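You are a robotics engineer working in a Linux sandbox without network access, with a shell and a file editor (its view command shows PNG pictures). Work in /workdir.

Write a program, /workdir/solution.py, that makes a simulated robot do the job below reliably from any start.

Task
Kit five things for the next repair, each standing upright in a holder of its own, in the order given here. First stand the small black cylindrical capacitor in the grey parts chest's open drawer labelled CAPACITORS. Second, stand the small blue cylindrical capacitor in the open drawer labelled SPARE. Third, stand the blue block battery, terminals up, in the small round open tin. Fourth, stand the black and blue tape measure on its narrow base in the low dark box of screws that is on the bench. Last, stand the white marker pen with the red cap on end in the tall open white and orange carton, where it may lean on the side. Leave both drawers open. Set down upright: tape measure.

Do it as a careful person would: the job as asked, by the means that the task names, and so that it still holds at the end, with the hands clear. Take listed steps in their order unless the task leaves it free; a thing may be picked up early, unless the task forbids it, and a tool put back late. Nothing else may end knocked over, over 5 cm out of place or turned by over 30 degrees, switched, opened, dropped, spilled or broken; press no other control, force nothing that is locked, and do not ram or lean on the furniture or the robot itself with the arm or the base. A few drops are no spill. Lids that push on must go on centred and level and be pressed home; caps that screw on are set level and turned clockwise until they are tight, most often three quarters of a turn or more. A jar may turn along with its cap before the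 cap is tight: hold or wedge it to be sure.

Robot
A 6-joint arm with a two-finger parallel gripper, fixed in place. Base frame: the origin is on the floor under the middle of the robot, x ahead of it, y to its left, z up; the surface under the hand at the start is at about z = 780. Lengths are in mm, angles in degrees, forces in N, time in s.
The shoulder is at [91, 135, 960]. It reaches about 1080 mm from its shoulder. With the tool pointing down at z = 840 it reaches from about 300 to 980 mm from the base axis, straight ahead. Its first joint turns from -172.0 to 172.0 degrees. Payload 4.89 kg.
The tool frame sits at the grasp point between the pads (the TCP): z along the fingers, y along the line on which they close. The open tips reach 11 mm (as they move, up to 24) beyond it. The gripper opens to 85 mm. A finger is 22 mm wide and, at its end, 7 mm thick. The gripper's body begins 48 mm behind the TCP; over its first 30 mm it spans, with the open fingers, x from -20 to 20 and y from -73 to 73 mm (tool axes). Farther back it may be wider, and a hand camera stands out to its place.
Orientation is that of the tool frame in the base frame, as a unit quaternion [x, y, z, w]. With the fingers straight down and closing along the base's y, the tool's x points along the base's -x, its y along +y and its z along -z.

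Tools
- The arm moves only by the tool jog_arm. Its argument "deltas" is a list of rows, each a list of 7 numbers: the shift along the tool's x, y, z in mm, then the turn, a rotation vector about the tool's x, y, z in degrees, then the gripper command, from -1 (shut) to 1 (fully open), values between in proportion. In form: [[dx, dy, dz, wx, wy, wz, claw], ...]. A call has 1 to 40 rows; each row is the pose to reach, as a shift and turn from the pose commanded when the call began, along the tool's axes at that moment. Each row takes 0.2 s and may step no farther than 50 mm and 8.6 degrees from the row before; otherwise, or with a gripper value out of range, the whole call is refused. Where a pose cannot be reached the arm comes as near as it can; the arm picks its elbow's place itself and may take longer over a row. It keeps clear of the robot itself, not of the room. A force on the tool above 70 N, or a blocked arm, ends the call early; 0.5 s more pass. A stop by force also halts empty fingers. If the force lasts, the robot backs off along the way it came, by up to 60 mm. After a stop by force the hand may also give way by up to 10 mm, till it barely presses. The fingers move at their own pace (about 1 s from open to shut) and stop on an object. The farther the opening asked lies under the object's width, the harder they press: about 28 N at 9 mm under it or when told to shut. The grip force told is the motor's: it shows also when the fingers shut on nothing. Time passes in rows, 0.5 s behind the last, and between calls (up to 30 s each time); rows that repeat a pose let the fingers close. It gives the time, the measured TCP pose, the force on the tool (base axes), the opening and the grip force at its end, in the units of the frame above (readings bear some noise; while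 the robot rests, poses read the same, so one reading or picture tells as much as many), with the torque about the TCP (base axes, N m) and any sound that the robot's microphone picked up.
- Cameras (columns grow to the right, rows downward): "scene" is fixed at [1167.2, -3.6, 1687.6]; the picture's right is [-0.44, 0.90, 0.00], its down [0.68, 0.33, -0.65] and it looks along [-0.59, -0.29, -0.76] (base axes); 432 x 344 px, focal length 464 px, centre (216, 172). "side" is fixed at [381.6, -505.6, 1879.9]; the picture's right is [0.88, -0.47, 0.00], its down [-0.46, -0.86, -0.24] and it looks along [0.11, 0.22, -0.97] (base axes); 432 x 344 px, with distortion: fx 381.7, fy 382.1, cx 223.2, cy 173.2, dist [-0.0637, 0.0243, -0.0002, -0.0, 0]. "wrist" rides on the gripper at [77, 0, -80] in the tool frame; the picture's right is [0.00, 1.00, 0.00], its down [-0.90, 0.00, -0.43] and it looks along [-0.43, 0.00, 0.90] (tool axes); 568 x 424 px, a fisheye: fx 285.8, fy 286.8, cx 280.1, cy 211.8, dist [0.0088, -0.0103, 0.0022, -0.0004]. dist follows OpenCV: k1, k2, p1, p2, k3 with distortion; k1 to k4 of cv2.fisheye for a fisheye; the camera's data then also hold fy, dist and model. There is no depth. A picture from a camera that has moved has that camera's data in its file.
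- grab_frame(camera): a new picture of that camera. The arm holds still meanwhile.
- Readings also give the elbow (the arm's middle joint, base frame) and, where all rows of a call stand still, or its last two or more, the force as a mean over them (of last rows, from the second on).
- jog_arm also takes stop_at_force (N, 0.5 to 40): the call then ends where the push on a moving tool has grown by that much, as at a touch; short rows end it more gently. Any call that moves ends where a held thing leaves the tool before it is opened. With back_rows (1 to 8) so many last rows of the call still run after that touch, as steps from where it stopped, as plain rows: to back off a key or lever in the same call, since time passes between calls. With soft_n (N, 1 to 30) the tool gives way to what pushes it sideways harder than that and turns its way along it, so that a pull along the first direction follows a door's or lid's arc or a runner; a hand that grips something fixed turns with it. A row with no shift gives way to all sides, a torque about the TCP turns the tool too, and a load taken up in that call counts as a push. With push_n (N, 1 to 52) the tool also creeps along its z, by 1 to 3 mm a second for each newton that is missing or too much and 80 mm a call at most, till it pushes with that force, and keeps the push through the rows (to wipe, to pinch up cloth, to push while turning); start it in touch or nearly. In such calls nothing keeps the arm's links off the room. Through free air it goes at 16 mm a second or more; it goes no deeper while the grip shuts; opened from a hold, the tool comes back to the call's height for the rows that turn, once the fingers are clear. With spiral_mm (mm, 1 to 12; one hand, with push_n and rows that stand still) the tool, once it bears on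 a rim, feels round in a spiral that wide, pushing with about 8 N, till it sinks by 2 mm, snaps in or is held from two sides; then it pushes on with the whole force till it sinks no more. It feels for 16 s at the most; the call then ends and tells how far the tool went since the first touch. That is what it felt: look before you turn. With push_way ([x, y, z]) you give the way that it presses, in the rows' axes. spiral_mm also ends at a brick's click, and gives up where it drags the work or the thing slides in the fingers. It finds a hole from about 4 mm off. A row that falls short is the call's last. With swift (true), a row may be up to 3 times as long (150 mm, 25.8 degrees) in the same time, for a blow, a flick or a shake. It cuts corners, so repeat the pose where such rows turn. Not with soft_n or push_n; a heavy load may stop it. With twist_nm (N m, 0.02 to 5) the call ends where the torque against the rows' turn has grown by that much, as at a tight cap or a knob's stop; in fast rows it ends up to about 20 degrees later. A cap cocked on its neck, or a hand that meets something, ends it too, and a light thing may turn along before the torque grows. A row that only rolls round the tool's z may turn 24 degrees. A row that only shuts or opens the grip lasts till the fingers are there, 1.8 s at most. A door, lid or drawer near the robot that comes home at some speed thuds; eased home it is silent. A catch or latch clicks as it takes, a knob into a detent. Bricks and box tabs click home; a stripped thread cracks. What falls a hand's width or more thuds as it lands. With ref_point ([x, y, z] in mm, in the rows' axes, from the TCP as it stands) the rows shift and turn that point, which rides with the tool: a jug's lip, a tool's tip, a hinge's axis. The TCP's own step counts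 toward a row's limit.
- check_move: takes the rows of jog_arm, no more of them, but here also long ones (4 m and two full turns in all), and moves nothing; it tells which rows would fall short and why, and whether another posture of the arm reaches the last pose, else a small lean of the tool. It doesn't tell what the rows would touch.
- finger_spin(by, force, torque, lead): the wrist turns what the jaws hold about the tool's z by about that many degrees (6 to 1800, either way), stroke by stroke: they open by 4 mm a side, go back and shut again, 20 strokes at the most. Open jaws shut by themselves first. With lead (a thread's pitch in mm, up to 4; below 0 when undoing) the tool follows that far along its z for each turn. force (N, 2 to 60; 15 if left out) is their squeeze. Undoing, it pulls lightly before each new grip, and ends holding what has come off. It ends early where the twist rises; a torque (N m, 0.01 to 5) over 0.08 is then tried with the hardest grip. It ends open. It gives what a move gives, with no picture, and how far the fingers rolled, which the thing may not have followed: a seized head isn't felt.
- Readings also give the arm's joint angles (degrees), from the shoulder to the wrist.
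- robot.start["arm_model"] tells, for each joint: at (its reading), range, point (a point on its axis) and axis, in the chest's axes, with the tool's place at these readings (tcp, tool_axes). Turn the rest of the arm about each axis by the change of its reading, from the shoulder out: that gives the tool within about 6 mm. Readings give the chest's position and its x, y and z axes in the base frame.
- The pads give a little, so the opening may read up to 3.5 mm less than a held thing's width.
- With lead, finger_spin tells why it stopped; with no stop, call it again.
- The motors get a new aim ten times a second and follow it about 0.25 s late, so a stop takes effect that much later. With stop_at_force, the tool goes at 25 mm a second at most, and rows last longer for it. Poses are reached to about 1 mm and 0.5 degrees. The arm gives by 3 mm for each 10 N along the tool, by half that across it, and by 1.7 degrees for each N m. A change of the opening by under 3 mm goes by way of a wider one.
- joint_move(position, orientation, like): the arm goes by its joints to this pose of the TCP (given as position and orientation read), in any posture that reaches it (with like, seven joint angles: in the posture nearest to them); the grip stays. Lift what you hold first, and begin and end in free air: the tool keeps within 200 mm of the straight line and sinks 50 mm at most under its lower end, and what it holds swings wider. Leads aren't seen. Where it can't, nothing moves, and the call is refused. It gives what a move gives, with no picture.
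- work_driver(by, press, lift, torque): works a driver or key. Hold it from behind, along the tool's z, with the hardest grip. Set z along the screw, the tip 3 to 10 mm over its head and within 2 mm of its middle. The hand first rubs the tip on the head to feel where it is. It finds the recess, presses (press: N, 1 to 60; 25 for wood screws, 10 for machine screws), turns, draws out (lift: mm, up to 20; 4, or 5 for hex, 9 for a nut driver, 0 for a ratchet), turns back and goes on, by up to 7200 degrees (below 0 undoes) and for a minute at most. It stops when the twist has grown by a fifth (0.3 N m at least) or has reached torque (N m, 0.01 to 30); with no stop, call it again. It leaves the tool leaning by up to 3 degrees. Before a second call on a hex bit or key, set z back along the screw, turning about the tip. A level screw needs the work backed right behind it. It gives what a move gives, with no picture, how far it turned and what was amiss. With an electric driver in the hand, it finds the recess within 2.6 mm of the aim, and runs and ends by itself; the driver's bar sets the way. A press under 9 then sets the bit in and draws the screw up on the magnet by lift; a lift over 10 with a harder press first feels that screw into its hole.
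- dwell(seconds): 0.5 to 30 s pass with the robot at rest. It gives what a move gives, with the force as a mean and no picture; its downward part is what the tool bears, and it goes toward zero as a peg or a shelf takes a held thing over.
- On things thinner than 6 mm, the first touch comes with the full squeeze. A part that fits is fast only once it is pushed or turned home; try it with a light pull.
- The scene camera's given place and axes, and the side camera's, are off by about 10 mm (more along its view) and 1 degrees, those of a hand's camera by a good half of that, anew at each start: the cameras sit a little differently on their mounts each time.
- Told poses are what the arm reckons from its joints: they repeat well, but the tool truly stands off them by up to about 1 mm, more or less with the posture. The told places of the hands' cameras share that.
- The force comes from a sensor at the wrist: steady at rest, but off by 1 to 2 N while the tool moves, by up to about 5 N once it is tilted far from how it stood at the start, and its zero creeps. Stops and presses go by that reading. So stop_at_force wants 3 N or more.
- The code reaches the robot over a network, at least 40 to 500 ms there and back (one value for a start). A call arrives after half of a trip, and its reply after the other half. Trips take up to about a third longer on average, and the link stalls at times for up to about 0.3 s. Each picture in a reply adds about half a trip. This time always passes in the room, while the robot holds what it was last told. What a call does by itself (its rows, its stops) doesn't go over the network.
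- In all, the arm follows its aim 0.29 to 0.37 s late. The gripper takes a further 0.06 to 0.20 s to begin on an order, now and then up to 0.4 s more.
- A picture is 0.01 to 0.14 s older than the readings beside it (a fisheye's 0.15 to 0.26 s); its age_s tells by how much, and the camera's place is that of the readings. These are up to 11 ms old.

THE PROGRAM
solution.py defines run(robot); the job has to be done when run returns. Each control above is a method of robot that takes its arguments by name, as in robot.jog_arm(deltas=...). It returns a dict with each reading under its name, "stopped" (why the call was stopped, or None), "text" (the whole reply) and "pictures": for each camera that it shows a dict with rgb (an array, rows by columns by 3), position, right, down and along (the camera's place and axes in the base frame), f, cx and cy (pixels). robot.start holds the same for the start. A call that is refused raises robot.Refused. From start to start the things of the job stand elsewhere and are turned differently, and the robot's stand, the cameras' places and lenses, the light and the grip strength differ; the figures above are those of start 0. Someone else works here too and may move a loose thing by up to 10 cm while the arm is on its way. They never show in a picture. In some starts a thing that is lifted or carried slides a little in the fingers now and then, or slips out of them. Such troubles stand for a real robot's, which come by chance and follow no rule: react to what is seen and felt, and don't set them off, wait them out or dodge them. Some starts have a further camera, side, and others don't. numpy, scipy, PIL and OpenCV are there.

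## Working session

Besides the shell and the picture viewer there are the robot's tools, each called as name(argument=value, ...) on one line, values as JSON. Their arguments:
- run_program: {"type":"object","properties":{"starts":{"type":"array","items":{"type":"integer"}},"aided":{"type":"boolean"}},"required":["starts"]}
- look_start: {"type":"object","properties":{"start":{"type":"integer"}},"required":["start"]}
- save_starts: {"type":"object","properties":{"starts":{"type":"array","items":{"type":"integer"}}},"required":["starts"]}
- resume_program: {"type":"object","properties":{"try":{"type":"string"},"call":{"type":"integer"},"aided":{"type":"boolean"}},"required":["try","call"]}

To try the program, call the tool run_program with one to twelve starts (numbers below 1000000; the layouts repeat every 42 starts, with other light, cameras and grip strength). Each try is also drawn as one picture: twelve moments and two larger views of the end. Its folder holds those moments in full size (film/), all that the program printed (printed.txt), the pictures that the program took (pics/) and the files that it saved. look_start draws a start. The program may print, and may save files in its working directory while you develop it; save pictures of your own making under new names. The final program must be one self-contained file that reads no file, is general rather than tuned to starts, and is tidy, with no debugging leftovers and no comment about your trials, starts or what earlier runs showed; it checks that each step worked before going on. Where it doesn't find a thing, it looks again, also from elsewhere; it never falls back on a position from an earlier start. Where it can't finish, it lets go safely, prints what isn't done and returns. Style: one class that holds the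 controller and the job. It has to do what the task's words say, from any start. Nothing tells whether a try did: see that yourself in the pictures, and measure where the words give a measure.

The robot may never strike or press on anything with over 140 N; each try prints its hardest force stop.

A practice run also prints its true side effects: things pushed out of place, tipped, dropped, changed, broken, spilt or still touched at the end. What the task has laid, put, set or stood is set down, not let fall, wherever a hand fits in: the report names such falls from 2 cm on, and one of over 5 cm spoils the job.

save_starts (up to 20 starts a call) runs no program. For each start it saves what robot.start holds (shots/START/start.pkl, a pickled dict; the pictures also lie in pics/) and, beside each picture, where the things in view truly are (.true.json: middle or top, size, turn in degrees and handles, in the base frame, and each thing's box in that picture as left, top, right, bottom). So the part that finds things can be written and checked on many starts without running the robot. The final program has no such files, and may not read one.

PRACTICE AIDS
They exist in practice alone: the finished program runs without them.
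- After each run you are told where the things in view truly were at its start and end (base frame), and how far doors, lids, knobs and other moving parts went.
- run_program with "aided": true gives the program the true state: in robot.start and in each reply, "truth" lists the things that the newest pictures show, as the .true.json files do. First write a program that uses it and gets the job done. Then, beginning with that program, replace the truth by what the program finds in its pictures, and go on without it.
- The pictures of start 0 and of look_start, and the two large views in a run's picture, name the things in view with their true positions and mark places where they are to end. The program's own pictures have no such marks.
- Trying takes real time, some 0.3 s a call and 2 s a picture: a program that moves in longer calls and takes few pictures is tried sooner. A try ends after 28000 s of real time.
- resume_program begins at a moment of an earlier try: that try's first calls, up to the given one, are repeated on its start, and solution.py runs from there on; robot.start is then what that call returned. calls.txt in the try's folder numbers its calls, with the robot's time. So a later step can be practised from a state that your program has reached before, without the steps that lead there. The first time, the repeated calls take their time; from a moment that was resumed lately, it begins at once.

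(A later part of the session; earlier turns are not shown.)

run_program(starts=[180,181,182,183,184,185,186,187,188,189,190,191])

```text
start 180: the program ran to its end; ended at 383 s after 170 calls; force stops 0; side effects: none; picture: runs/035_start180/film.png
truly, at the start (base frame, mm): capacitor middle [319.0, -278.0, 798.0], turned -83.0 degrees; capacitors drawer top [729.0, -572.0, 900.0], turned -135.0 degrees; capacitor middle [231.0, -349.0, 798.0], turned -24.0 degrees; spare drawer top [594.0, -707.0, 900.0], turned -135.0 degrees; block battery middle [327.0, -340.0, 804.0], turned -22.0 degrees; small tin middle [557.0, -389.0, 799.0], turned 28.0 degrees; tape measure middle [547.0, -69.0, 813.0], turned 86.0 degrees; box of wood screws middle [528.0, -210.0, 806.0], turned 59.0 degrees; marker pen middle [783.0, 100.0, 789.0], turned -35.0 degrees; light bulb box middle [635.0, -288.0, 839.0], turned -29.0 degrees; wooden stand middle [1846.0, 626.0, 415.0], turned -76.0 degrees
truly, at the end (base frame, mm): capacitor middle [724.0, -566.0, 919.0], turned -93.0 degrees; capacitors drawer top [729.0, -572.0, 900.0], turned -135.0 degrees; capacitor middle [589.0, -701.0, 919.0], turned -23.0 degrees; spare drawer top [594.0, -707.0, 900.0], turned -135.0 degrees; block battery middle [558.0, -388.0, 806.0], turned -25.0 degrees; small tin middle [558.0, -388.0, 799.0], turned 28.0 degrees; tape measure middle [530.0, -209.0, 816.0], turned 58.0 degrees; box of wood screws middle [528.0, -210.0, 806.0], turned 59.0 degrees; marker pen middle [634.0, -288.0, 850.0], turned -47.0 degrees; light bulb box middle [635.0, -288.0, 839.0], turned -29.0 degrees; wooden stand middle [1846.0, 626.0, 415.0], turned -76.0 degrees
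truly, parts that move: air heat knob turns from 0 (shut) to 270 (open) degrees: 0 at the start, 0 to 0 on the way, 0 at the end; air flow knob turns from 0 (shut) to 270 (open) degrees: 135 at the start, 135 to 135 on the way, 135 at the end; air switch turns from -12 (shut) to 12 (open) degrees: -12 at the start, -12 to -12 on the way, -12 at the end; iron heat knob turns from 0 (shut) to 270 (open) degrees: 0 at the start, 0 to 0 on the way, 0 at the end; alcohol spray bottle trigger turns from 0 (shut) to 20 (open) degrees: -0 at the start, -0 to -0 on the way, -0 at the end; right bench drawer slides from 0 (shut) to 300 (open) mm: 0 at the start, 0 to 0 on the way, 0 at the end; capacitors drawer slides from 0 (shut) to 105 (open) mm: 105 at the start, 105 to 105 on the way, 105 at the end; spare drawer slides from 0 (shut) to 105 (open) mm: 105 at the start, 104.9 to 105 on the way, 104.9 at the end
Done: black capacitor in CAPACITORS.
Done: blue capacitor in SPARE.
Done: battery in tin.
Done: tape measure in screw box.
Trying again: the fingers did not close on the marker.
Done: marker in carton.

start 181: the program ran to its end; ended at 380 s after 145 calls; force stops 0; side effects: none; picture: runs/035_start181/film.png
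truly, at the start (base frame, mm): capacitor middle [458.0, -451.0, 798.0], turned 40.0 degrees; capacitors drawer top [764.0, -608.0, 900.0], turned -135.0 degrees; capacitor middle [436.0, -583.0, 798.0], turned 13.0 degrees; spare drawer top [629.0, -743.0, 900.0], turned -135.0 degrees; block battery middle [450.0, -255.0, 804.0], turned 141.0 degrees; small tin middle [360.0, -440.0, 799.0], turned -106.0 degrees; tape measure middle [625.0, -79.0, 813.0], turned 176.0 degrees; box of wood screws middle [633.0, -288.0, 806.0], turned 132.0 degrees; marker pen middle [827.0, 122.0, 789.0], turned 53.0 degrees; light bulb box middle [863.0, -90.0, 839.0], turned 104.0 degrees; wooden stand middle [1882.0, 591.0, 415.0], turned -76.0 degrees
truly, at the end (base frame, mm): capacitor middle [759.0, -601.0, 919.0], turned 40.0 degrees; capacitors drawer top [764.0, -608.0, 900.0], turned -135.0 degrees; capacitor middle [623.0, -736.0, 919.0], turned 13.0 degrees; spare drawer top [629.0, -743.0, 900.0], turned -135.0 degrees; block battery middle [362.0, -439.0, 806.0], turned 145.0 degrees; small tin middle [361.0, -440.0, 799.0], turned -106.0 degrees; tape measure middle [634.0, -285.0, 816.0], turned 132.0 degrees; box of wood screws middle [633.0, -287.0, 806.0], turned 132.0 degrees; marker pen middle [865.0, -86.0, 850.0], turned -82.0 degrees; light bulb box middle [863.0, -90.0, 839.0], turned 104.0 degrees; wooden stand middle [1882.0, 591.0, 415.0], turned -76.0 degrees
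truly, parts that move: air heat knob turns from 0 (shut) to 270 (open) degrees: 0 at the start, 0 to 0 on the way, 0 at the end; air flow knob turns from 0 (shut) to 270 (open) degrees: 135 at the start, 135 to 135 on the way, 135 at the end; iron heat knob turns from 0 (shut) to 270 (open) degrees: 0 at the start, 0 to 0 on the way, 0 at the end; alcohol spray bottle trigger turns from 0 (shut) to 20 (open) degrees: -0 at the start, -0 to -0 on the way, -0 at the end; capacitors drawer slides from 0 (shut) to 105 (open) mm: 105 at the start, 104.9 to 105 on the way, 104.9 at the end; spare drawer slides from 0 (shut) to 105 (open) mm: 105 at the start, 104.9 to 105 on the way, 104.9 at the end; cells drawer slides from 0 (shut) to 105 (open) mm: 0 at the start, 0 to 0 on the way, 0 at the end; resistors drawer slides from 0 (shut) to 105 (open) mm: 0 at the start, 0 to 0 on the way, 0 at the end
Done: black capacitor in CAPACITORS.
Done: blue capacitor in SPARE.
Done: battery in tin.
Done: tape measure in screw box.
Done: marker in carton.

start 182: the program ran to its end; ended at 423 s after 184 calls; force stops 0; side effects: none; picture: runs/035_start182/film.png
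truly, at the start (base frame, mm): capacitor middle [562.0, -282.0, 798.0], turned -18.0 degrees; capacitors drawer top [729.0, -572.0, 900.0], turned -135.0 degrees; capacitor middle [240.0, -329.0, 798.0], turned -59.0 degrees; spare drawer top [594.0, -707.0, 900.0], turned -135.0 degrees; block battery middle [593.0, -340.0, 804.0], turned 13.0 degrees; small tin middle [502.0, -454.0, 799.0], turned 80.0 degrees; tape measure middle [639.0, -276.0, 813.0], turned 105.0 degrees; box of wood screws middle [473.0, -316.0, 806.0], turned 170.0 degrees; marker pen middle [791.0, 21.0, 789.0], turned 154.0 degrees; light bulb box middle [691.0, -36.0, 839.0], turned -71.0 degrees; wooden stand middle [1846.0, 626.0, 415.0], turned -76.0 degrees
truly, at the end (base frame, mm): capacitor middle [724.0, -565.0, 919.0], turned 131.0 degrees; capacitors drawer top [729.0, -572.0, 900.0], turned -135.0 degrees; capacitor middle [590.0, -700.0, 919.0], turned -60.0 degrees; spare drawer top [594.0, -707.0, 900.0], turned -135.0 degrees; block battery middle [502.0, -450.0, 806.0], turned 15.0 degrees; small tin middle [502.0, -451.0, 799.0], turned 80.0 degrees; tape measure middle [472.0, -313.0, 816.0], turned 171.0 degrees; box of wood screws middle [473.0, -315.0, 806.0], turned 170.0 degrees; marker pen middle [690.0, -38.0, 850.0], turned 114.0 degrees; light bulb box middle [691.0, -36.0, 839.0], turned -71.0 degrees; wooden stand middle [1846.0, 626.0, 415.0], turned -76.0 degrees
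truly, parts that move: air heat knob turns from 0 (shut) to 270 (open) degrees: 0 at the start, 0 to 0 on the way, 0 at the end; air flow knob turns from 0 (shut) to 270 (open) degrees: 135 at the start, 135 to 135 on the way, 135 at the end; iron heat knob turns from 0 (shut) to 270 (open) degrees: 0 at the start, 0 to 0 on the way, 0 at the end; air switch turns from -12 (shut) to 12 (open) degrees: -12 at the start, -12 to -12 on the way, -12 at the end; alcohol spray bottle trigger turns from 0 (shut) to 20 (open) degrees: -0 at the start, -0 to -0 on the way, -0 at the end; right bench drawer slides from 0 (shut) to 300 (open) mm: 0 at the start, 0 to 0 on the way, 0 at the end; capacitors drawer slides from 0 (shut) to 105 (open) mm: 105 at the start, 104.9 to 105 on the way, 104.9 at the end; spare drawer slides from 0 (shut) to 105 (open) mm: 105 at the start, 104.9 to 105 on the way, 104.9 at the end
Done: black capacitor in CAPACITORS.
Done: blue capacitor in SPARE.
Done: battery in tin.
Done: tape measure in screw box.
Done: marker in carton.

start 183: the program ran to its end; ended at 449 s after 164 calls; force stops 0; side effects: none; picture: runs/035_start183/film.png
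truly, at the start (base frame, mm): capacitor middle [597.0, -170.0, 798.0], turned 155.0 degrees; capacitors drawer top [799.0, -572.0, 900.0], turned -135.0 degrees; capacitor middle [366.0, -438.0, 798.0], turned -129.0 degrees; spare drawer top [665.0, -707.0, 900.0], turned -135.0 degrees; block battery middle [700.0, -235.0, 804.0], turned 60.0 degrees; small tin middle [536.0, -485.0, 799.0], turned 24.0 degrees; tape measure middle [651.0, -91.0, 813.0], turned -34.0 degrees; box of wood screws middle [633.0, -348.0, 806.0], turned -118.0 degrees; marker pen middle [814.0, 9.0, 789.0], turned 138.0 degrees; light bulb box middle [526.0, -228.0, 839.0], turned -33.0 degrees; wooden stand middle [1917.0, 626.0, 415.0], turned -76.0 degrees
truly, at the end (base frame, mm): capacitor middle [795.0, -566.0, 919.0], turned -175.0 degrees; capacitors drawer top [799.0, -572.0, 900.0], turned -135.0 degrees; capacitor middle [659.0, -701.0, 919.0], turned -128.0 degrees; spare drawer top [665.0, -707.0, 900.0], turned -135.0 degrees; block battery middle [538.0, -485.0, 806.0], turned 64.0 degrees; small tin middle [537.0, -485.0, 799.0], turned 23.0 degrees; tape measure middle [634.0, -347.0, 816.0], turned -118.0 degrees; box of wood screws middle [633.0, -349.0, 806.0], turned -118.0 degrees; marker pen middle [526.0, -231.0, 850.0], turned 141.0 degrees; light bulb box middle [526.0, -228.0, 839.0], turned -33.0 degrees; wooden stand middle [1917.0, 626.0, 415.0], turned -76.0 degrees
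truly, parts that move: air heat knob turns from 0 (shut) to 270 (open) degrees: 0 at the start, 0 to 0 on the way, 0 at the end; air flow knob turns from 0 (shut) to 270 (open) degrees: 135 at the start, 135 to 135 on the way, 135 at the end; iron heat knob turns from 0 (shut) to 270 (open) degrees: 0 at the start, 0 to 0 on the way, 0 at the end; alcohol spray bottle trigger turns from 0 (shut) to 20 (open) degrees: -0 at the start, -0 to -0 on the way, -0 at the end; right bench drawer slides from 0 (shut) to 300 (open) mm: 0 at the start, 0 to 0 on the way, 0 at the end; capacitors drawer slides from 0 (shut) to 105 (open) mm: 105 at the start, 105 to 105 on the way, 105 at the end; spare drawer slides from 0 (shut) to 105 (open) mm: 105 at the start, 105 to 105 on the way, 105 at the end; cells drawer slides from 0 (shut) to 105 (open) mm: 0 at the start, 0 to 0 on the way, 0 at the end
Done: black capacitor in CAPACITORS.
Done: blue capacitor in SPARE.
Done: battery in tin.
Done: tape measure in screw box.
Trying again: the marker slipped out of the fingers.
Done: marker in carton.

start 184: the program ran to its end; ended at 399 s after 154 calls; force stops 0; side effects: none; picture: runs/035_start184/film.png
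truly, at the start (base frame, mm): capacitor middle [557.0, -71.0, 798.0], turned 38.0 degrees; capacitors drawer top [729.0, -502.0, 900.0], turned -135.0 degrees; capacitor middle [344.0, -180.0, 798.0], turned -57.0 degrees; spare drawer top [594.0, -637.0, 900.0], turned -135.0 degrees; block battery middle [422.0, -85.0, 804.0], turned -12.0 degrees; small tin middle [581.0, -310.0, 799.0], turned 65.0 degrees; tape measure middle [700.0, 32.0, 813.0], turned 137.0 degrees; box of wood screws middle [441.0, -325.0, 806.0], turned 167.0 degrees; marker pen middle [752.0, 164.0, 789.0], turned 73.0 degrees; light bulb box middle [488.0, -161.0, 839.0], turned -93.0 degrees; wooden stand middle [1846.0, 697.0, 415.0], turned -76.0 degrees
truly, at the end (base frame, mm): capacitor middle [724.0, -495.0, 919.0], turned 59.0 degrees; capacitors drawer top [729.0, -502.0, 900.0], turned -135.0 degrees; capacitor middle [589.0, -631.0, 919.0], turned -57.0 degrees; spare drawer top [594.0, -637.0, 900.0], turned -135.0 degrees; block battery middle [581.0, -310.0, 806.0], turned -15.0 degrees; small tin middle [581.0, -310.0, 799.0], turned 66.0 degrees; tape measure middle [440.0, -324.0, 816.0], turned 167.0 degrees; box of wood screws middle [441.0, -325.0, 806.0], turned 167.0 degrees; marker pen middle [488.0, -161.0, 850.0], turned -97.0 degrees; light bulb box middle [488.0, -161.0, 839.0], turned -93.0 degrees; wooden stand middle [1846.0, 697.0, 415.0], turned -76.0 degrees
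truly, parts that move: air heat knob turns from 0 (shut) to 270 (open) degrees: 0 at the start, 0 to 0 on the way, 0 at the end; air flow knob turns from 0 (shut) to 270 (open) degrees: 135 at the start, 135 to 135 on the way, 135 at the end; air switch turns from -12 (shut) to 12 (open) degrees: -12 at the start, -12 to -12 on the way, -12 at the end; alcohol spray bottle trigger turns from 0 (shut) to 20 (open) degrees: -0 at the start, -0 to -0 on the way, -0 at the end; iron heat knob turns from 0 (shut) to 270 (open) degrees: 0 at the start, 0 to 0 on the way, 0 at the end; right bench drawer slides from 0 (shut) to 300 (open) mm: 0 at the start, 0 to 0 on the way, 0 at the end; capacitors drawer slides from 0 (shut) to 105 (open) mm: 105 at the start, 104.9 to 105 on the way, 104.9 at the end; spare drawer slides from 0 (shut) to 105 (open) mm: 105 at the start, 105 to 105 on the way, 105 at the end
Done: black capacitor in CAPACITORS.
Done: blue capacitor in SPARE.
Done: battery in tin.
Done: tape measure in screw box.
Done: marker in carton.

start 185: the program ran to its end; ended at 374 s after 164 calls; force stops 0; side effects: none; picture: runs/035_start185/film.png
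truly, at the start (base frame, mm): capacitor middle [443.0, -172.0, 798.0], turned -39.0 degrees; capacitors drawer top [764.0, -537.0, 900.0], turned -135.0 degrees; capacitor middle [476.0, -378.0, 798.0], turned -19.0 degrees; spare drawer top [629.0, -672.0, 900.0], turned -135.0 degrees; block battery middle [617.0, -133.0, 804.0], turned 173.0 degrees; small tin middle [551.0, -149.0, 799.0], turned -116.0 degrees; tape measure middle [726.0, 29.0, 813.0], turned -67.0 degrees; box of wood screws middle [615.0, -274.0, 806.0], turned -72.0 degrees; marker pen middle [838.0, 142.0, 789.0], turned -11.0 degrees; light bulb box middle [866.0, -40.0, 839.0], turned -54.0 degrees; wooden stand middle [1882.0, 661.0, 415.0], turned -76.0 degrees
truly, at the end (base frame, mm): capacitor middle [758.0, -533.0, 919.0], turned -38.0 degrees; capacitors drawer top [764.0, -537.0, 900.0], turned -135.0 degrees; capacitor middle [624.0, -667.0, 919.0], turned -19.0 degrees; spare drawer top [629.0, -672.0, 900.0], turned -135.0 degrees; block battery middle [550.0, -148.0, 806.0], turned 176.0 degrees; small tin middle [550.0, -148.0, 799.0], turned -115.0 degrees; tape measure middle [614.0, -274.0, 816.0], turned -71.0 degrees; box of wood screws middle [615.0, -274.0, 806.0], turned -72.0 degrees; marker pen middle [865.0, -42.0, 850.0], turned -48.0 degrees; light bulb box middle [866.0, -40.0, 839.0], turned -54.0 degrees; wooden stand middle [1882.0, 661.0, 415.0], turned -76.0 degrees
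truly, parts that move: air heat knob turns from 0 (shut) to 270 (open) degrees: 0 at the start, 0 to 0 on the way, 0 at the end; air flow knob turns from 0 (shut) to 270 (open) degrees: 135 at the start, 135 to 135 on the way, 135 at the end; iron heat knob turns from 0 (shut) to 270 (open) degrees: 0 at the start, 0 to 0 on the way, 0 at the end; alcohol spray bottle trigger turns from 0 (shut) to 20 (open) degrees: -0 at the start, -0 to -0 on the way, -0 at the end; right bench drawer slides from 0 (shut) to 300 (open) mm: 0 at the start, 0 to 0 on the way, 0 at the end; capacitors drawer slides from 0 (shut) to 105 (open) mm: 105 at the start, 104.9 to 105 on the way, 104.9 at the end; spare drawer slides from 0 (shut) to 105 (open) mm: 105 at the start, 105 to 105 on the way, 105 at the end; cells drawer slides from 0 (shut) to 105 (open) mm: 0 at the start, 0 to 0 on the way, 0 at the end
Done: black capacitor in CAPACITORS.
Done: blue capacitor in SPARE.
Done: battery in tin.
Done: tape measure in screw box.
Done: marker in carton.

start 186: the program ran to its end; ended at 631 s after 270 calls; force stops 0; side effects: none; picture: runs/035_start186/film.png
truly, at the start (base frame, mm): capacitor middle [314.0, -445.0, 798.0], turned 49.0 degrees; capacitors drawer top [729.0, -573.0, 900.0], turned -135.0 degrees; capacitor middle [352.0, -276.0, 798.0], turned -57.0 degrees; spare drawer top [594.0, -707.0, 900.0], turned -135.0 degrees; block battery middle [446.0, -131.0, 804.0], turned 12.0 degrees; small tin middle [388.0, -411.0, 799.0], turned -19.0 degrees; tape measure middle [608.0, -36.0, 813.0], turned 35.0 degrees; box of wood screws middle [552.0, -153.0, 806.0], turned 31.0 degrees; marker pen middle [733.0, 99.0, 789.0], turned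 26.0 degrees; light bulb box middle [682.0, -216.0, 839.0], turned 84.0 degrees; wooden stand middle [1846.0, 626.0, 415.0], turned -76.0 degrees; paint brush middle [445.0, -579.0, 787.0], turned -47.0 degrees
truly, at the end (base frame, mm): capacitor middle [723.0, -567.0, 919.0], turned 64.0 degrees; capacitors drawer top [729.0, -573.0, 900.0], turned -135.0 degrees; capacitor middle [590.0, -702.0, 919.0], turned -56.0 degrees; spare drawer top [594.0, -707.0, 900.0], turned -135.0 degrees; block battery middle [388.0, -412.0, 806.0], turned 14.0 degrees; small tin middle [388.0, -412.0, 799.0], turned -18.0 degrees; tape measure middle [553.0, -154.0, 816.0], turned 31.0 degrees; box of wood screws middle [552.0, -153.0, 806.0], turned 31.0 degrees; marker pen middle [685.0, -214.0, 850.0], turned -102.0 degrees; light bulb box middle [682.0, -216.0, 839.0], turned 85.0 degrees; wooden stand middle [1846.0, 626.0, 415.0], turned -76.0 degrees; paint brush middle [445.0, -579.0, 787.0], turned -47.0 degrees
truly, parts that move: air heat knob turns from 0 (shut) to 270 (open) degrees: 0 at the start, 0 to 0 on the way, 0 at the end; air flow knob turns from 0 (shut) to 270 (open) degrees: 135 at the start, 135 to 135 on the way, 135 at the end; iron heat knob turns from 0 (shut) to 270 (open) degrees: 0 at the start, 0 to 0 on the way, 0 at the end; alcohol spray bottle trigger turns from 0 (shut) to 20 (open) degrees: -0 at the start, -0 to -0 on the way, -0 at the end; right bench drawer slides from 0 (shut) to 300 (open) mm: 0 at the start, 0 to 0 on the way, 0 at the end; capacitors drawer slides from 0 (shut) to 105 (open) mm: 105 at the start, 104.9 to 105 on the way, 105 at the end; spare drawer slides from 0 (shut) to 105 (open) mm: 105 at the start,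 105 to 105 on the way, 105 at the end; cells drawer slides from 0 (shut) to 105 (open) mm: 0 at the start, 0 to 0 on the way, 0 at the end
Done: black capacitor in CAPACITORS.
Done: blue capacitor in SPARE.
Done: battery in tin.
Trying again: the tape measure slipped out of the fingers.
Trying again: the tape measure slipped out of the fingers.
Trying again: the tape measure slipped out of the fingers.
Done: tape measure in screw box.
Trying again: the marker slipped out of the fingers.
Trying again: the marker slipped out of the fingers.
Done: marker in carton.

start 187: the program ran to its end; ended at 407 s after 152 calls; force stops 0; side effects: none; picture: runs/035_start187/film.png
truly, at the start (base frame, mm): capacitor middle [510.0, -310.0, 798.0], turned -2.0 degrees; capacitors drawer top [693.0, -537.0, 900.0], turned -135.0 degrees; capacitor middle [363.0, -170.0, 798.0], turned 132.0 degrees; spare drawer top [558.0, -672.0, 900.0], turned -135.0 degrees; block battery middle [570.0, -190.0, 804.0], turned -157.0 degrees; small tin middle [221.0, -336.0, 799.0], turned -124.0 degrees; tape measure middle [589.0, 1.0, 813.0], turned -83.0 degrees; box of wood screws middle [428.0, -238.0, 806.0], turned 83.0 degrees; marker pen middle [723.0, 29.0, 789.0], turned 77.0 degrees; light bulb box middle [646.0, -112.0, 839.0], turned -7.0 degrees; wooden stand middle [1811.0, 661.0, 415.0], turned -76.0 degrees; paint brush middle [417.0, -552.0, 787.0], turned -47.0 degrees; mobile phone middle [576.0, -470.0, 784.0], turned 150.0 degrees; spare drawer middle [569.0, -683.0, 913.0], slid to 105.0 (shut 0.0, open 105.0)
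truly, at the end (base frame, mm): capacitor middle [687.0, -532.0, 919.0], turned 0.0 degrees; capacitors drawer top [693.0, -537.0, 900.0], turned -135.0 degrees; capacitor middle [554.0, -667.0, 919.0], turned 134.0 degrees; spare drawer top [558.0, -672.0, 900.0], turned -135.0 degrees; block battery middle [222.0, -337.0, 806.0], turned -155.0 degrees; small tin middle [221.0, -336.0, 799.0], turned -124.0 degrees; tape measure middle [428.0, -238.0, 816.0], turned -97.0 degrees; box of wood screws middle [428.0, -238.0, 806.0], turned 83.0 degrees; marker pen middle [647.0, -112.0, 850.0], turned 91.0 degrees; light bulb box middle [646.0, -112.0, 839.0], turned -7.0 degrees; wooden stand middle [1811.0, 661.0, 415.0], turned -76.0 degrees; paint brush middle [417.0, -552.0, 787.0], turned -47.0 degrees; mobile phone middle [576.0, -470.0, 784.0], turned 150.0 degrees; spare drawer middle [569.0, -683.0, 913.0], slid to 105.0 (shut 0.0, open 105.0)
truly, parts that move: spare drawer slides from 0 (shut) to 105 (open) mm: 105 at the start, 105 to 105 on the way, 105 at the end; air heat knob turns from 0 (shut) to 270 (open) degrees: 0 at the start, 0 to 0 on the way, 0 at the end; air flow knob turns from 0 (shut) to 270 (open) degrees: 135 at the start, 135 to 135 on the way, 135 at the end; iron heat knob turns from 0 (shut) to 270 (open) degrees: 0 at the start, 0 to 0 on the way, 0 at the end; air switch turns from -12 (shut) to 12 (open) degrees: -12 at the start, -12 to -12 on the way, -12 at the end; alcohol spray bottle trigger turns from 0 (shut) to 20 (open) degrees: -0 at the start, -0 to -0 on the way, -0 at the end; right bench drawer slides from 0 (shut) to 300 (open) mm: 0 at the start, 0 to 0 on the way, 0 at the end; capacitors drawer slides from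 0 (shut) to 105 (open) mm: 105 at the start, 105 to 105 on the way, 105 at the end
Done: black capacitor in CAPACITORS.
Done: blue capacitor in SPARE.
Done: battery in tin.
Done: tape measure in screw box.
Done: marker in carton.

start 188: the program ran to its end; ended at 362 s after 163 calls; force stops 0; side effects: none; picture: runs/035_start188/film.png
truly, at the start (base frame, mm): capacitor middle [370.0, -320.0, 798.0], turned -36.0 degrees; capacitors drawer top [693.0, -608.0, 900.0], turned -135.0 degrees; capacitor middle [400.0, -211.0, 798.0], turned -118.0 degrees; spare drawer top [559.0, -743.0, 900.0], turned -135.0 degrees; block battery middle [439.0, -179.0, 804.0], turned -158.0 degrees; small tin middle [397.0, -428.0, 799.0], turned -166.0 degrees; tape measure middle [604.0, -85.0, 813.0], turned -3.0 degrees; box of wood screws middle [525.0, -230.0, 806.0], turned -156.0 degrees; marker pen middle [685.0, 31.0, 789.0], turned -144.0 degrees; light bulb box middle [700.0, -218.0, 839.0], turned 150.0 degrees; wooden stand middle [1811.0, 591.0, 415.0], turned -76.0 degrees
truly, at the end (base frame, mm): capacitor middle [688.0, -601.0, 919.0], turned -35.0 degrees; capacitors drawer top [693.0, -608.0, 900.0], turned -135.0 degrees; capacitor middle [552.0, -736.0, 919.0], turned -168.0 degrees; spare drawer top [559.0, -743.0, 900.0], turned -135.0 degrees; block battery middle [397.0, -427.0, 806.0], turned -155.0 degrees; small tin middle [397.0, -428.0, 799.0], turned -166.0 degrees; tape measure middle [525.0, -229.0, 816.0], turned 24.0 degrees; box of wood screws middle [525.0, -229.0, 806.0], turned -156.0 degrees; marker pen middle [701.0, -214.0, 850.0], turned 55.0 degrees; light bulb box middle [700.0, -218.0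, 839.0], turned 150.0 degrees; wooden stand middle [1811.0, 591.0, 415.0], turned -76.0 degrees
truly, parts that move: air heat knob turns from 0 (shut) to 270 (open) degrees: 0 at the start, 0 to 0 on the way, 0 at the end; air flow knob turns from 0 (shut) to 270 (open) degrees: 135 at the start, 135 to 135 on the way, 135 at the end; iron heat knob turns from 0 (shut) to 270 (open) degrees: 0 at the start, 0 to 0 on the way, 0 at the end; alcohol spray bottle trigger turns from 0 (shut) to 20 (open) degrees: -0 at the start, -0 to -0 on the way, -0 at the end; right bench drawer slides from 0 (shut) to 300 (open) mm: 0 at the start, 0 to 0 on the way, 0 at the end; capacitors drawer slides from 0 (shut) to 105 (open) mm: 105 at the start, 104.9 to 105 on the way, 104.9 at the end; spare drawer slides from 0 (shut) to 105 (open) mm: 105 at the start, 104.9 to 105 on the way, 104.9 at the end; cells drawer slides from 0 (shut) to 105 (open) mm: 0 at the start, 0 to 0 on the way, 0 at the end
Done: black capacitor in CAPACITORS.
Done: blue capacitor in SPARE.
Done: battery in tin.
Done: tape measure in screw box.
Trying again: the marker slipped out of the fingers.
Done: marker in carton.

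start 189: the program ran to its end; ended at 345 s after 146 calls; force stops 0; side effects: none; picture: runs/035_start189/film.png
truly, at the start (base frame, mm): capacitor middle [265.0, -345.0, 798.0], turned 69.0 degrees; capacitors drawer top [729.0, -572.0, 900.0], turned -135.0 degrees; capacitor middle [388.0, -431.0, 798.0], turned -140.0 degrees; spare drawer top [594.0, -707.0, 900.0], turned -135.0 degrees; block battery middle [540.0, -88.0, 804.0], turned 129.0 degrees; small tin middle [302.0, -391.0, 799.0], turned -17.0 degrees; tape measure middle [682.0, 58.0, 813.0], turned -124.0 degrees; box of wood screws middle [482.0, -302.0, 806.0], turned 140.0 degrees; marker pen middle [711.0, -40.0, 789.0], turned 26.0 degrees; light bulb box middle [612.0, -157.0, 839.0], turned -22.0 degrees; wooden stand middle [1846.0, 626.0, 415.0], turned -76.0 degrees
truly, at the end (base frame, mm): capacitor middle [722.0, -570.0, 919.0], turned 69.0 degrees; capacitors drawer top [729.0, -572.0, 900.0], turned -135.0 degrees; capacitor middle [588.0, -702.0, 919.0], turned -140.0 degrees; spare drawer top [594.0, -707.0, 900.0], turned -135.0 degrees; block battery middle [301.0, -392.0, 806.0], turned 134.0 degrees; small tin middle [301.0, -391.0, 799.0], turned -17.0 degrees; tape measure middle [480.0, -304.0, 816.0], turned -38.0 degrees; box of wood screws middle [481.0, -303.0, 806.0], turned 141.0 degrees; marker pen middle [614.0, -157.0, 850.0], turned 76.0 degrees; light bulb box middle [612.0, -157.0, 839.0], turned -22.0 degrees; wooden stand middle [1846.0, 626.0, 415.0], turned -76.0 degrees
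truly, parts that move: air heat knob turns from 0 (shut) to 270 (open) degrees: 0 at the start, 0 to 0 on the way, 0 at the end; air flow knob turns from 0 (shut) to 270 (open) degrees: 135 at the start, 135 to 135 on the way, 135 at the end; iron heat knob turns from 0 (shut) to 270 (open) degrees: 0 at the start, 0 to 0 on the way, 0 at the end; air switch turns from -12 (shut) to 12 (open) degrees: -12 at the start, -12 to -12 on the way, -12 at the end; alcohol spray bottle trigger turns from 0 (shut) to 20 (open) degrees: -0 at the start, -0 to -0 on the way, -0 at the end; right bench drawer slides from 0 (shut) to 300 (open) mm: 0 at the start, 0 to 0 on the way, 0 at the end; capacitors drawer slides from 0 (shut) to 105 (open) mm: 105 at the start, 105 to 105 on the way, 105 at the end; spare drawer slides from 0 (shut) to 105 (open) mm: 105 at the start, 104.9 to 105 on the way, 104.9 at the end
Done: black capacitor in CAPACITORS.
Done: blue capacitor in SPARE.
Done: battery in tin.
Done: tape measure in screw box.
Done: marker in carton.

start 190: the program ran to its end; ended at 373 s after 161 calls; force stops 0; side effects: none; picture: runs/035_start190/film.png
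truly, at the start (base frame, mm): capacitor middle [438.0, -149.0, 798.0], turned -35.0 degrees; capacitors drawer top [729.0, -572.0, 900.0], turned -135.0 degrees; capacitor middle [401.0, -371.0, 798.0], turned -162.0 degrees; spare drawer top [594.0, -707.0, 900.0], turned -135.0 degrees; block battery middle [594.0, -358.0, 804.0], turned 125.0 degrees; small tin middle [482.0, -474.0, 799.0], turned 36.0 degrees; tape measure middle [687.0, -239.0, 813.0], turned 10.0 degrees; box of wood screws middle [472.0, -281.0, 806.0], turned -107.0 degrees; marker pen middle [747.0, 50.0, 789.0], turned -27.0 degrees; light bulb box middle [849.0, -56.0, 839.0], turned -7.0 degrees; wooden stand middle [1846.0, 626.0, 415.0], turned -76.0 degrees; air gun hose middle [863.0, -235.0, 811.0]; iron cord middle [807.0, -327.0, 788.0]; charging plug middle [652.0, -436.0, 784.0], turned 150.0 degrees; alcohol spray bottle trigger middle [919.0, -424.0, 960.0], turned to -0.0 degrees (shut 0.0, open 20.0)
truly, at the end (base frame, mm): capacitor middle [724.0, -566.0, 919.0], turned -33.0 degrees; capacitors drawer top [729.0, -572.0, 900.0], turned -135.0 degrees; capacitor middle [588.0, -702.0, 919.0], turned -120.0 degrees; spare drawer top [594.0, -707.0, 900.0], turned -135.0 degrees; block battery middle [483.0, -474.0, 806.0], turned 124.0 degrees; small tin middle [483.0, -473.0, 799.0], turned 36.0 degrees; tape measure middle [472.0, -281.0, 816.0], turned 72.0 degrees; box of wood screws middle [472.0, -281.0, 806.0], turned -107.0 degrees; marker pen middle [848.0, -59.0, 850.0], turned 171.0 degrees; light bulb box middle [849.0, -56.0, 839.0], turned -7.0 degrees; wooden stand middle [1846.0, 626.0, 415.0], turned -76.0 degrees; air gun hose middle [863.0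, -235.0, 811.0]; iron cord middle [807.0, -327.0, 788.0]; charging plug middle [652.0, -436.0, 784.0], turned 150.0 degrees; alcohol spray bottle trigger middle [919.0, -424.0, 960.0], turned to -0.0 degrees (shut 0.0, open 20.0)
truly, parts that move: alcohol spray bottle trigger turns from 0 (shut) to 20 (open) degrees: -0 at the start, -0 to -0 on the way, -0 at the end; air heat knob turns from 0 (shut) to 270 (open) degrees: 0 at the start, 0 to 0 on the way, 0 at the end; air flow knob turns from 0 (shut) to 270 (open) degrees: 135 at the start, 135 to 135 on the way, 135 at the end; iron heat knob turns from 0 (shut) to 270 (open) degrees: 0 at the start, 0 to 0 on the way, 0 at the end; air switch turns from -12 (shut) to 12 (open) degrees: -12 at the start, -12 to -12 on the way, -12 at the end; right bench drawer slides from 0 (shut) to 300 (open) mm: 0 at the start, 0 to 0 on the way, 0 at the end; capacitors drawer slides from 0 (shut) to 105 (open) mm: 105 at the start, 104.9 to 105 on the way, 104.9 at the end; spare drawer slides from 0 (shut) to 105 (open) mm: 105 at the start, 105 to 105 on the way, 105 at the end
Done: black capacitor in CAPACITORS.
Done: blue capacitor in SPARE.
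Done: battery in tin.
Done: tape measure in screw box.
Trying again: the marker is not where it was.
Done: marker in carton.

start 191: the program ran to its end; ended at 609 s after 270 calls; force stops 0; side effects: none; picture: runs/035_start191/film.png
truly, at the start (base frame, mm): capacitor middle [279.0, -397.0, 798.0], turned -137.0 degrees; capacitors drawer top [693.0, -608.0, 900.0], turned -135.0 degrees; capacitor middle [187.0, -392.0, 798.0], turned -139.0 degrees; spare drawer top [559.0, -743.0, 900.0], turned -135.0 degrees; block battery middle [470.0, -155.0, 804.0], turned -36.0 degrees; small tin middle [246.0, -346.0, 799.0], turned 95.0 degrees; tape measure middle [416.0, -376.0, 813.0], turned 152.0 degrees; box of wood screws middle [502.0, -426.0, 806.0], turned 54.0 degrees; marker pen middle [563.0, -71.0, 789.0], turned -37.0 degrees; light bulb box middle [741.0, -167.0, 839.0], turned 88.0 degrees; wooden stand middle [1811.0, 591.0, 415.0], turned -76.0 degrees; air gun hose middle [828.0, -271.0, 811.0]; tin lid middle [849.0, 0.0, 785.0], turned -135.0 degrees
truly, at the end (base frame, mm): capacitor middle [687.0, -602.0, 919.0], turned 47.0 degrees; capacitors drawer top [693.0, -608.0, 900.0], turned -135.0 degrees; capacitor middle [552.0, -738.0, 919.0], turned -168.0 degrees; spare drawer top [559.0, -743.0, 900.0], turned -135.0 degrees; block battery middle [246.0, -347.0, 806.0], turned -36.0 degrees; small tin middle [246.0, -346.0, 799.0], turned 95.0 degrees; tape measure middle [502.0, -427.0, 816.0], turned -126.0 degrees; box of wood screws middle [502.0, -426.0, 806.0], turned 54.0 degrees; marker pen middle [742.0, -167.0, 850.0], turned 83.0 degrees; light bulb box middle [741.0, -167.0, 839.0],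 turned 88.0 degrees; wooden stand middle [1811.0, 591.0, 415.0], turned -76.0 degrees; air gun hose middle [828.0, -271.0, 811.0]; tin lid middle [849.0, 0.0, 785.0], turned -135.0 degrees
truly, parts that move: air heat knob turns from 0 (shut) to 270 (open) degrees: 0 at the start, 0 to 0 on the way, 0 at the end; air flow knob turns from 0 (shut) to 270 (open) degrees: 135 at the start, 135 to 135 on the way, 135 at the end; iron heat knob turns from 0 (shut) to 270 (open) degrees: 0 at the start, 0 to 0 on the way, 0 at the end; alcohol spray bottle trigger turns from 0 (shut) to 20 (open) degrees: -0 at the start, -0 to -0 on the way, -0 at the end; right bench drawer slides from 0 (shut) to 300 (open) mm: 0 at the start, 0 to 0 on the way, 0 at the end; capacitors drawer slides from 0 (shut) to 105 (open) mm: 105 at the start, 105 to 105 on the way, 105 at the end; spare drawer slides from 0 (shut) to 105 (open) mm: 105 at the start, 105 to 105 on the way, 105 at the end; cells drawer slides from 0 (shut) to 105 (open) mm: 0 at the start, 0 to 0 on the way, 0 at the end
Trying again: the black capacitor slipped out of the fingers.
Done: black capacitor in CAPACITORS.
Done: blue capacitor in SPARE.
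Done: battery in tin.
Done: tape measure in screw box.
Done: marker in carton.
```

View /workdir/runs/035_start186/film.png

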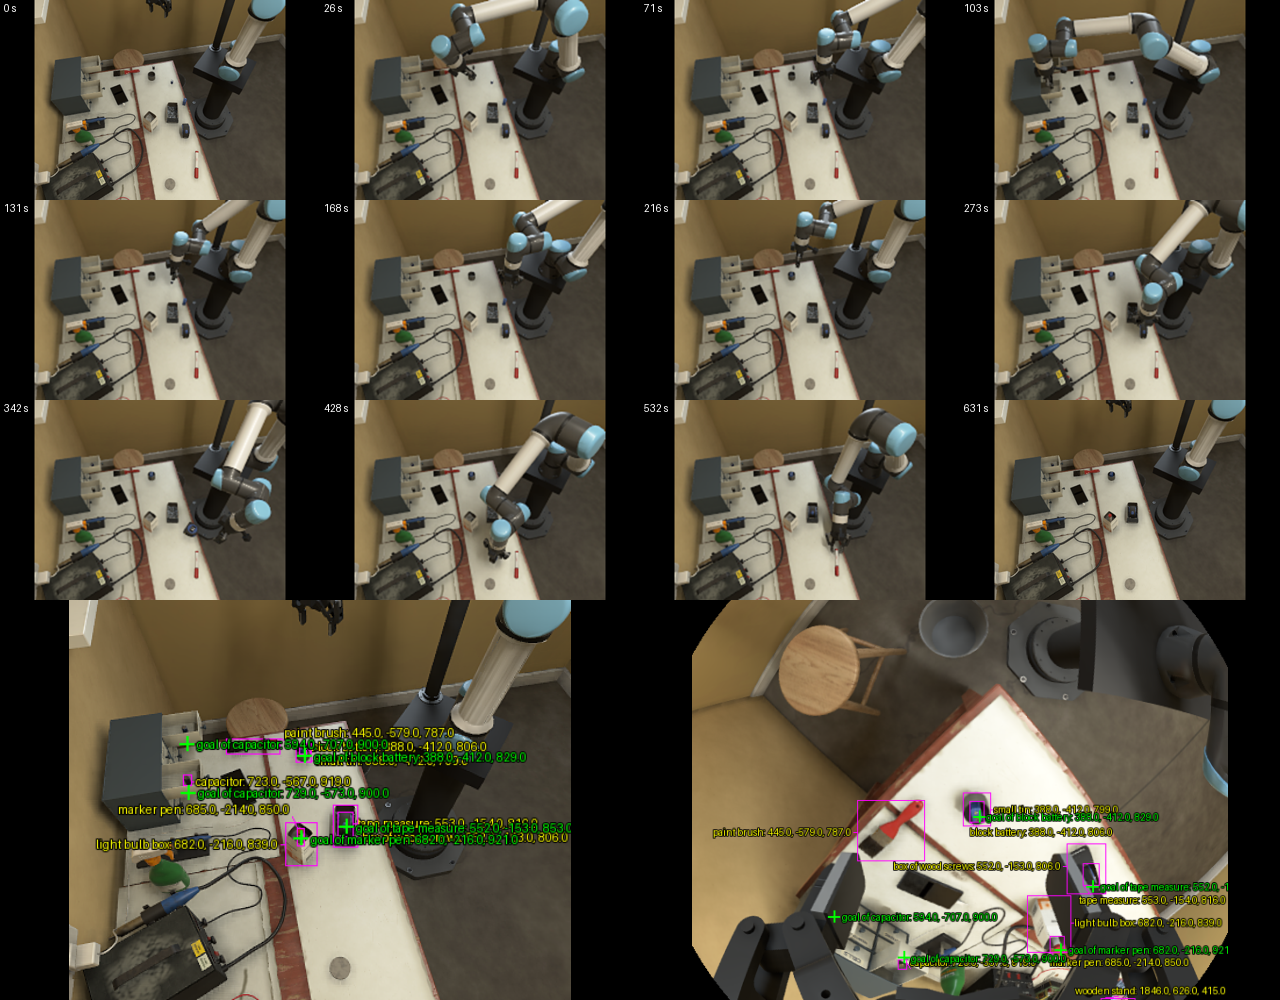

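View /workdir/runs/035_start191/film.png

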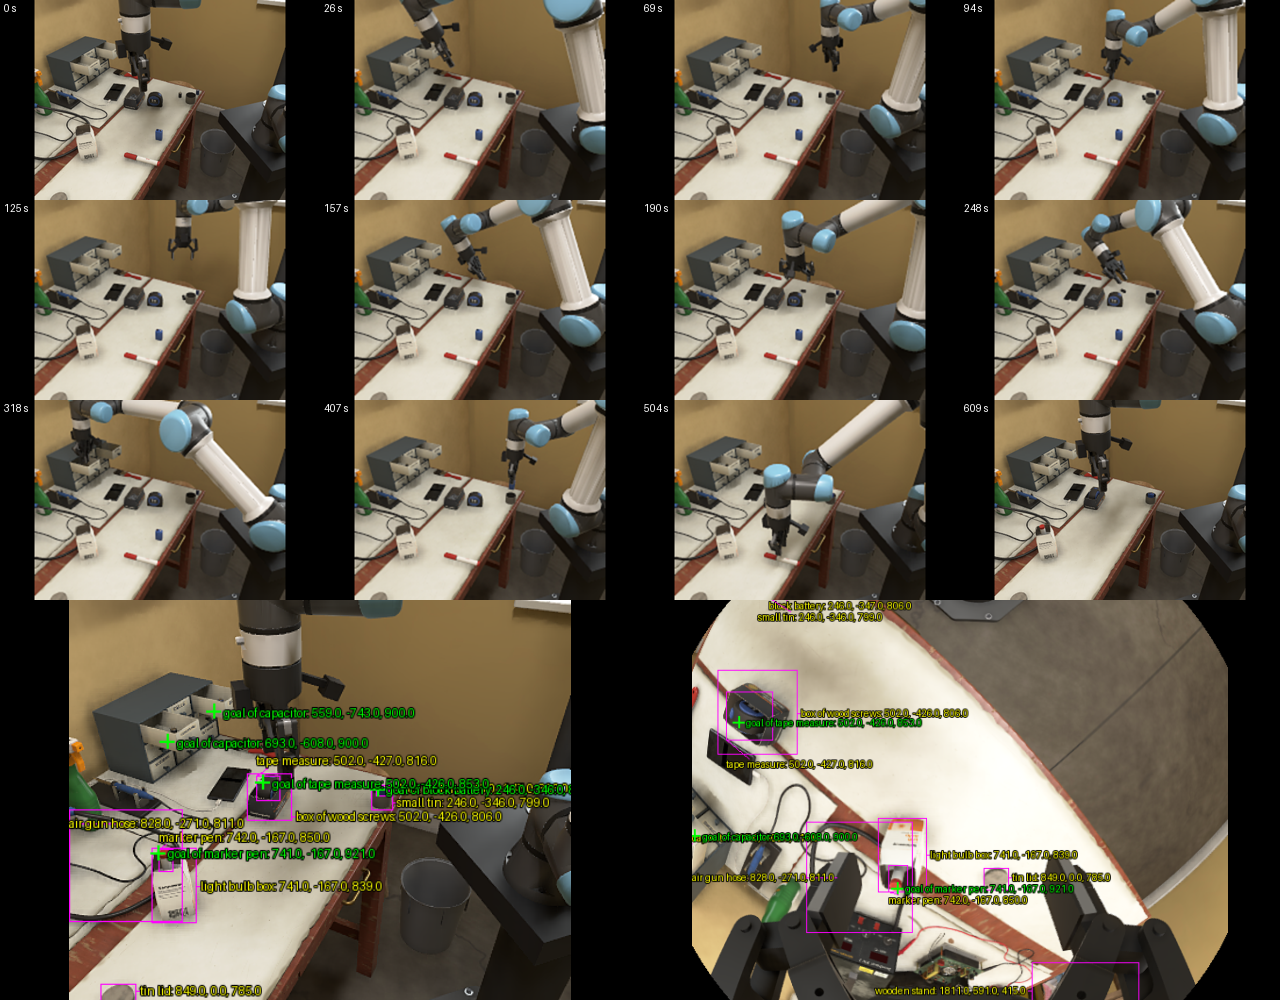

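```bash
cd /workdir && ls runs/035_start186/pics | grep png | wc -l && python3 - <<'EOF'
import cv2,glob,numpy as np
f=sorted(glob.glob('runs/035_start186/pics/*wrist*.png'))
print(len(f))
idx=list(range(len(f)-32,len(f)-12))
ims=[]
for i in idx:
    im=cv2.resize(cv2.imread(f[i]),None,fx=.55,fy=.55,interpolation=cv2.INTER_AREA);cv2.putText(im,f[i].split('/')[-1][:3],(3,14),0,.5,(0,255,255),1);ims.append(im)
cv2.imwrite('v/a.png',np.vstack([np.hstack(ims[i:i+5]) for i in range(0,20,5)]))
EOF
```

```text
78
76
```

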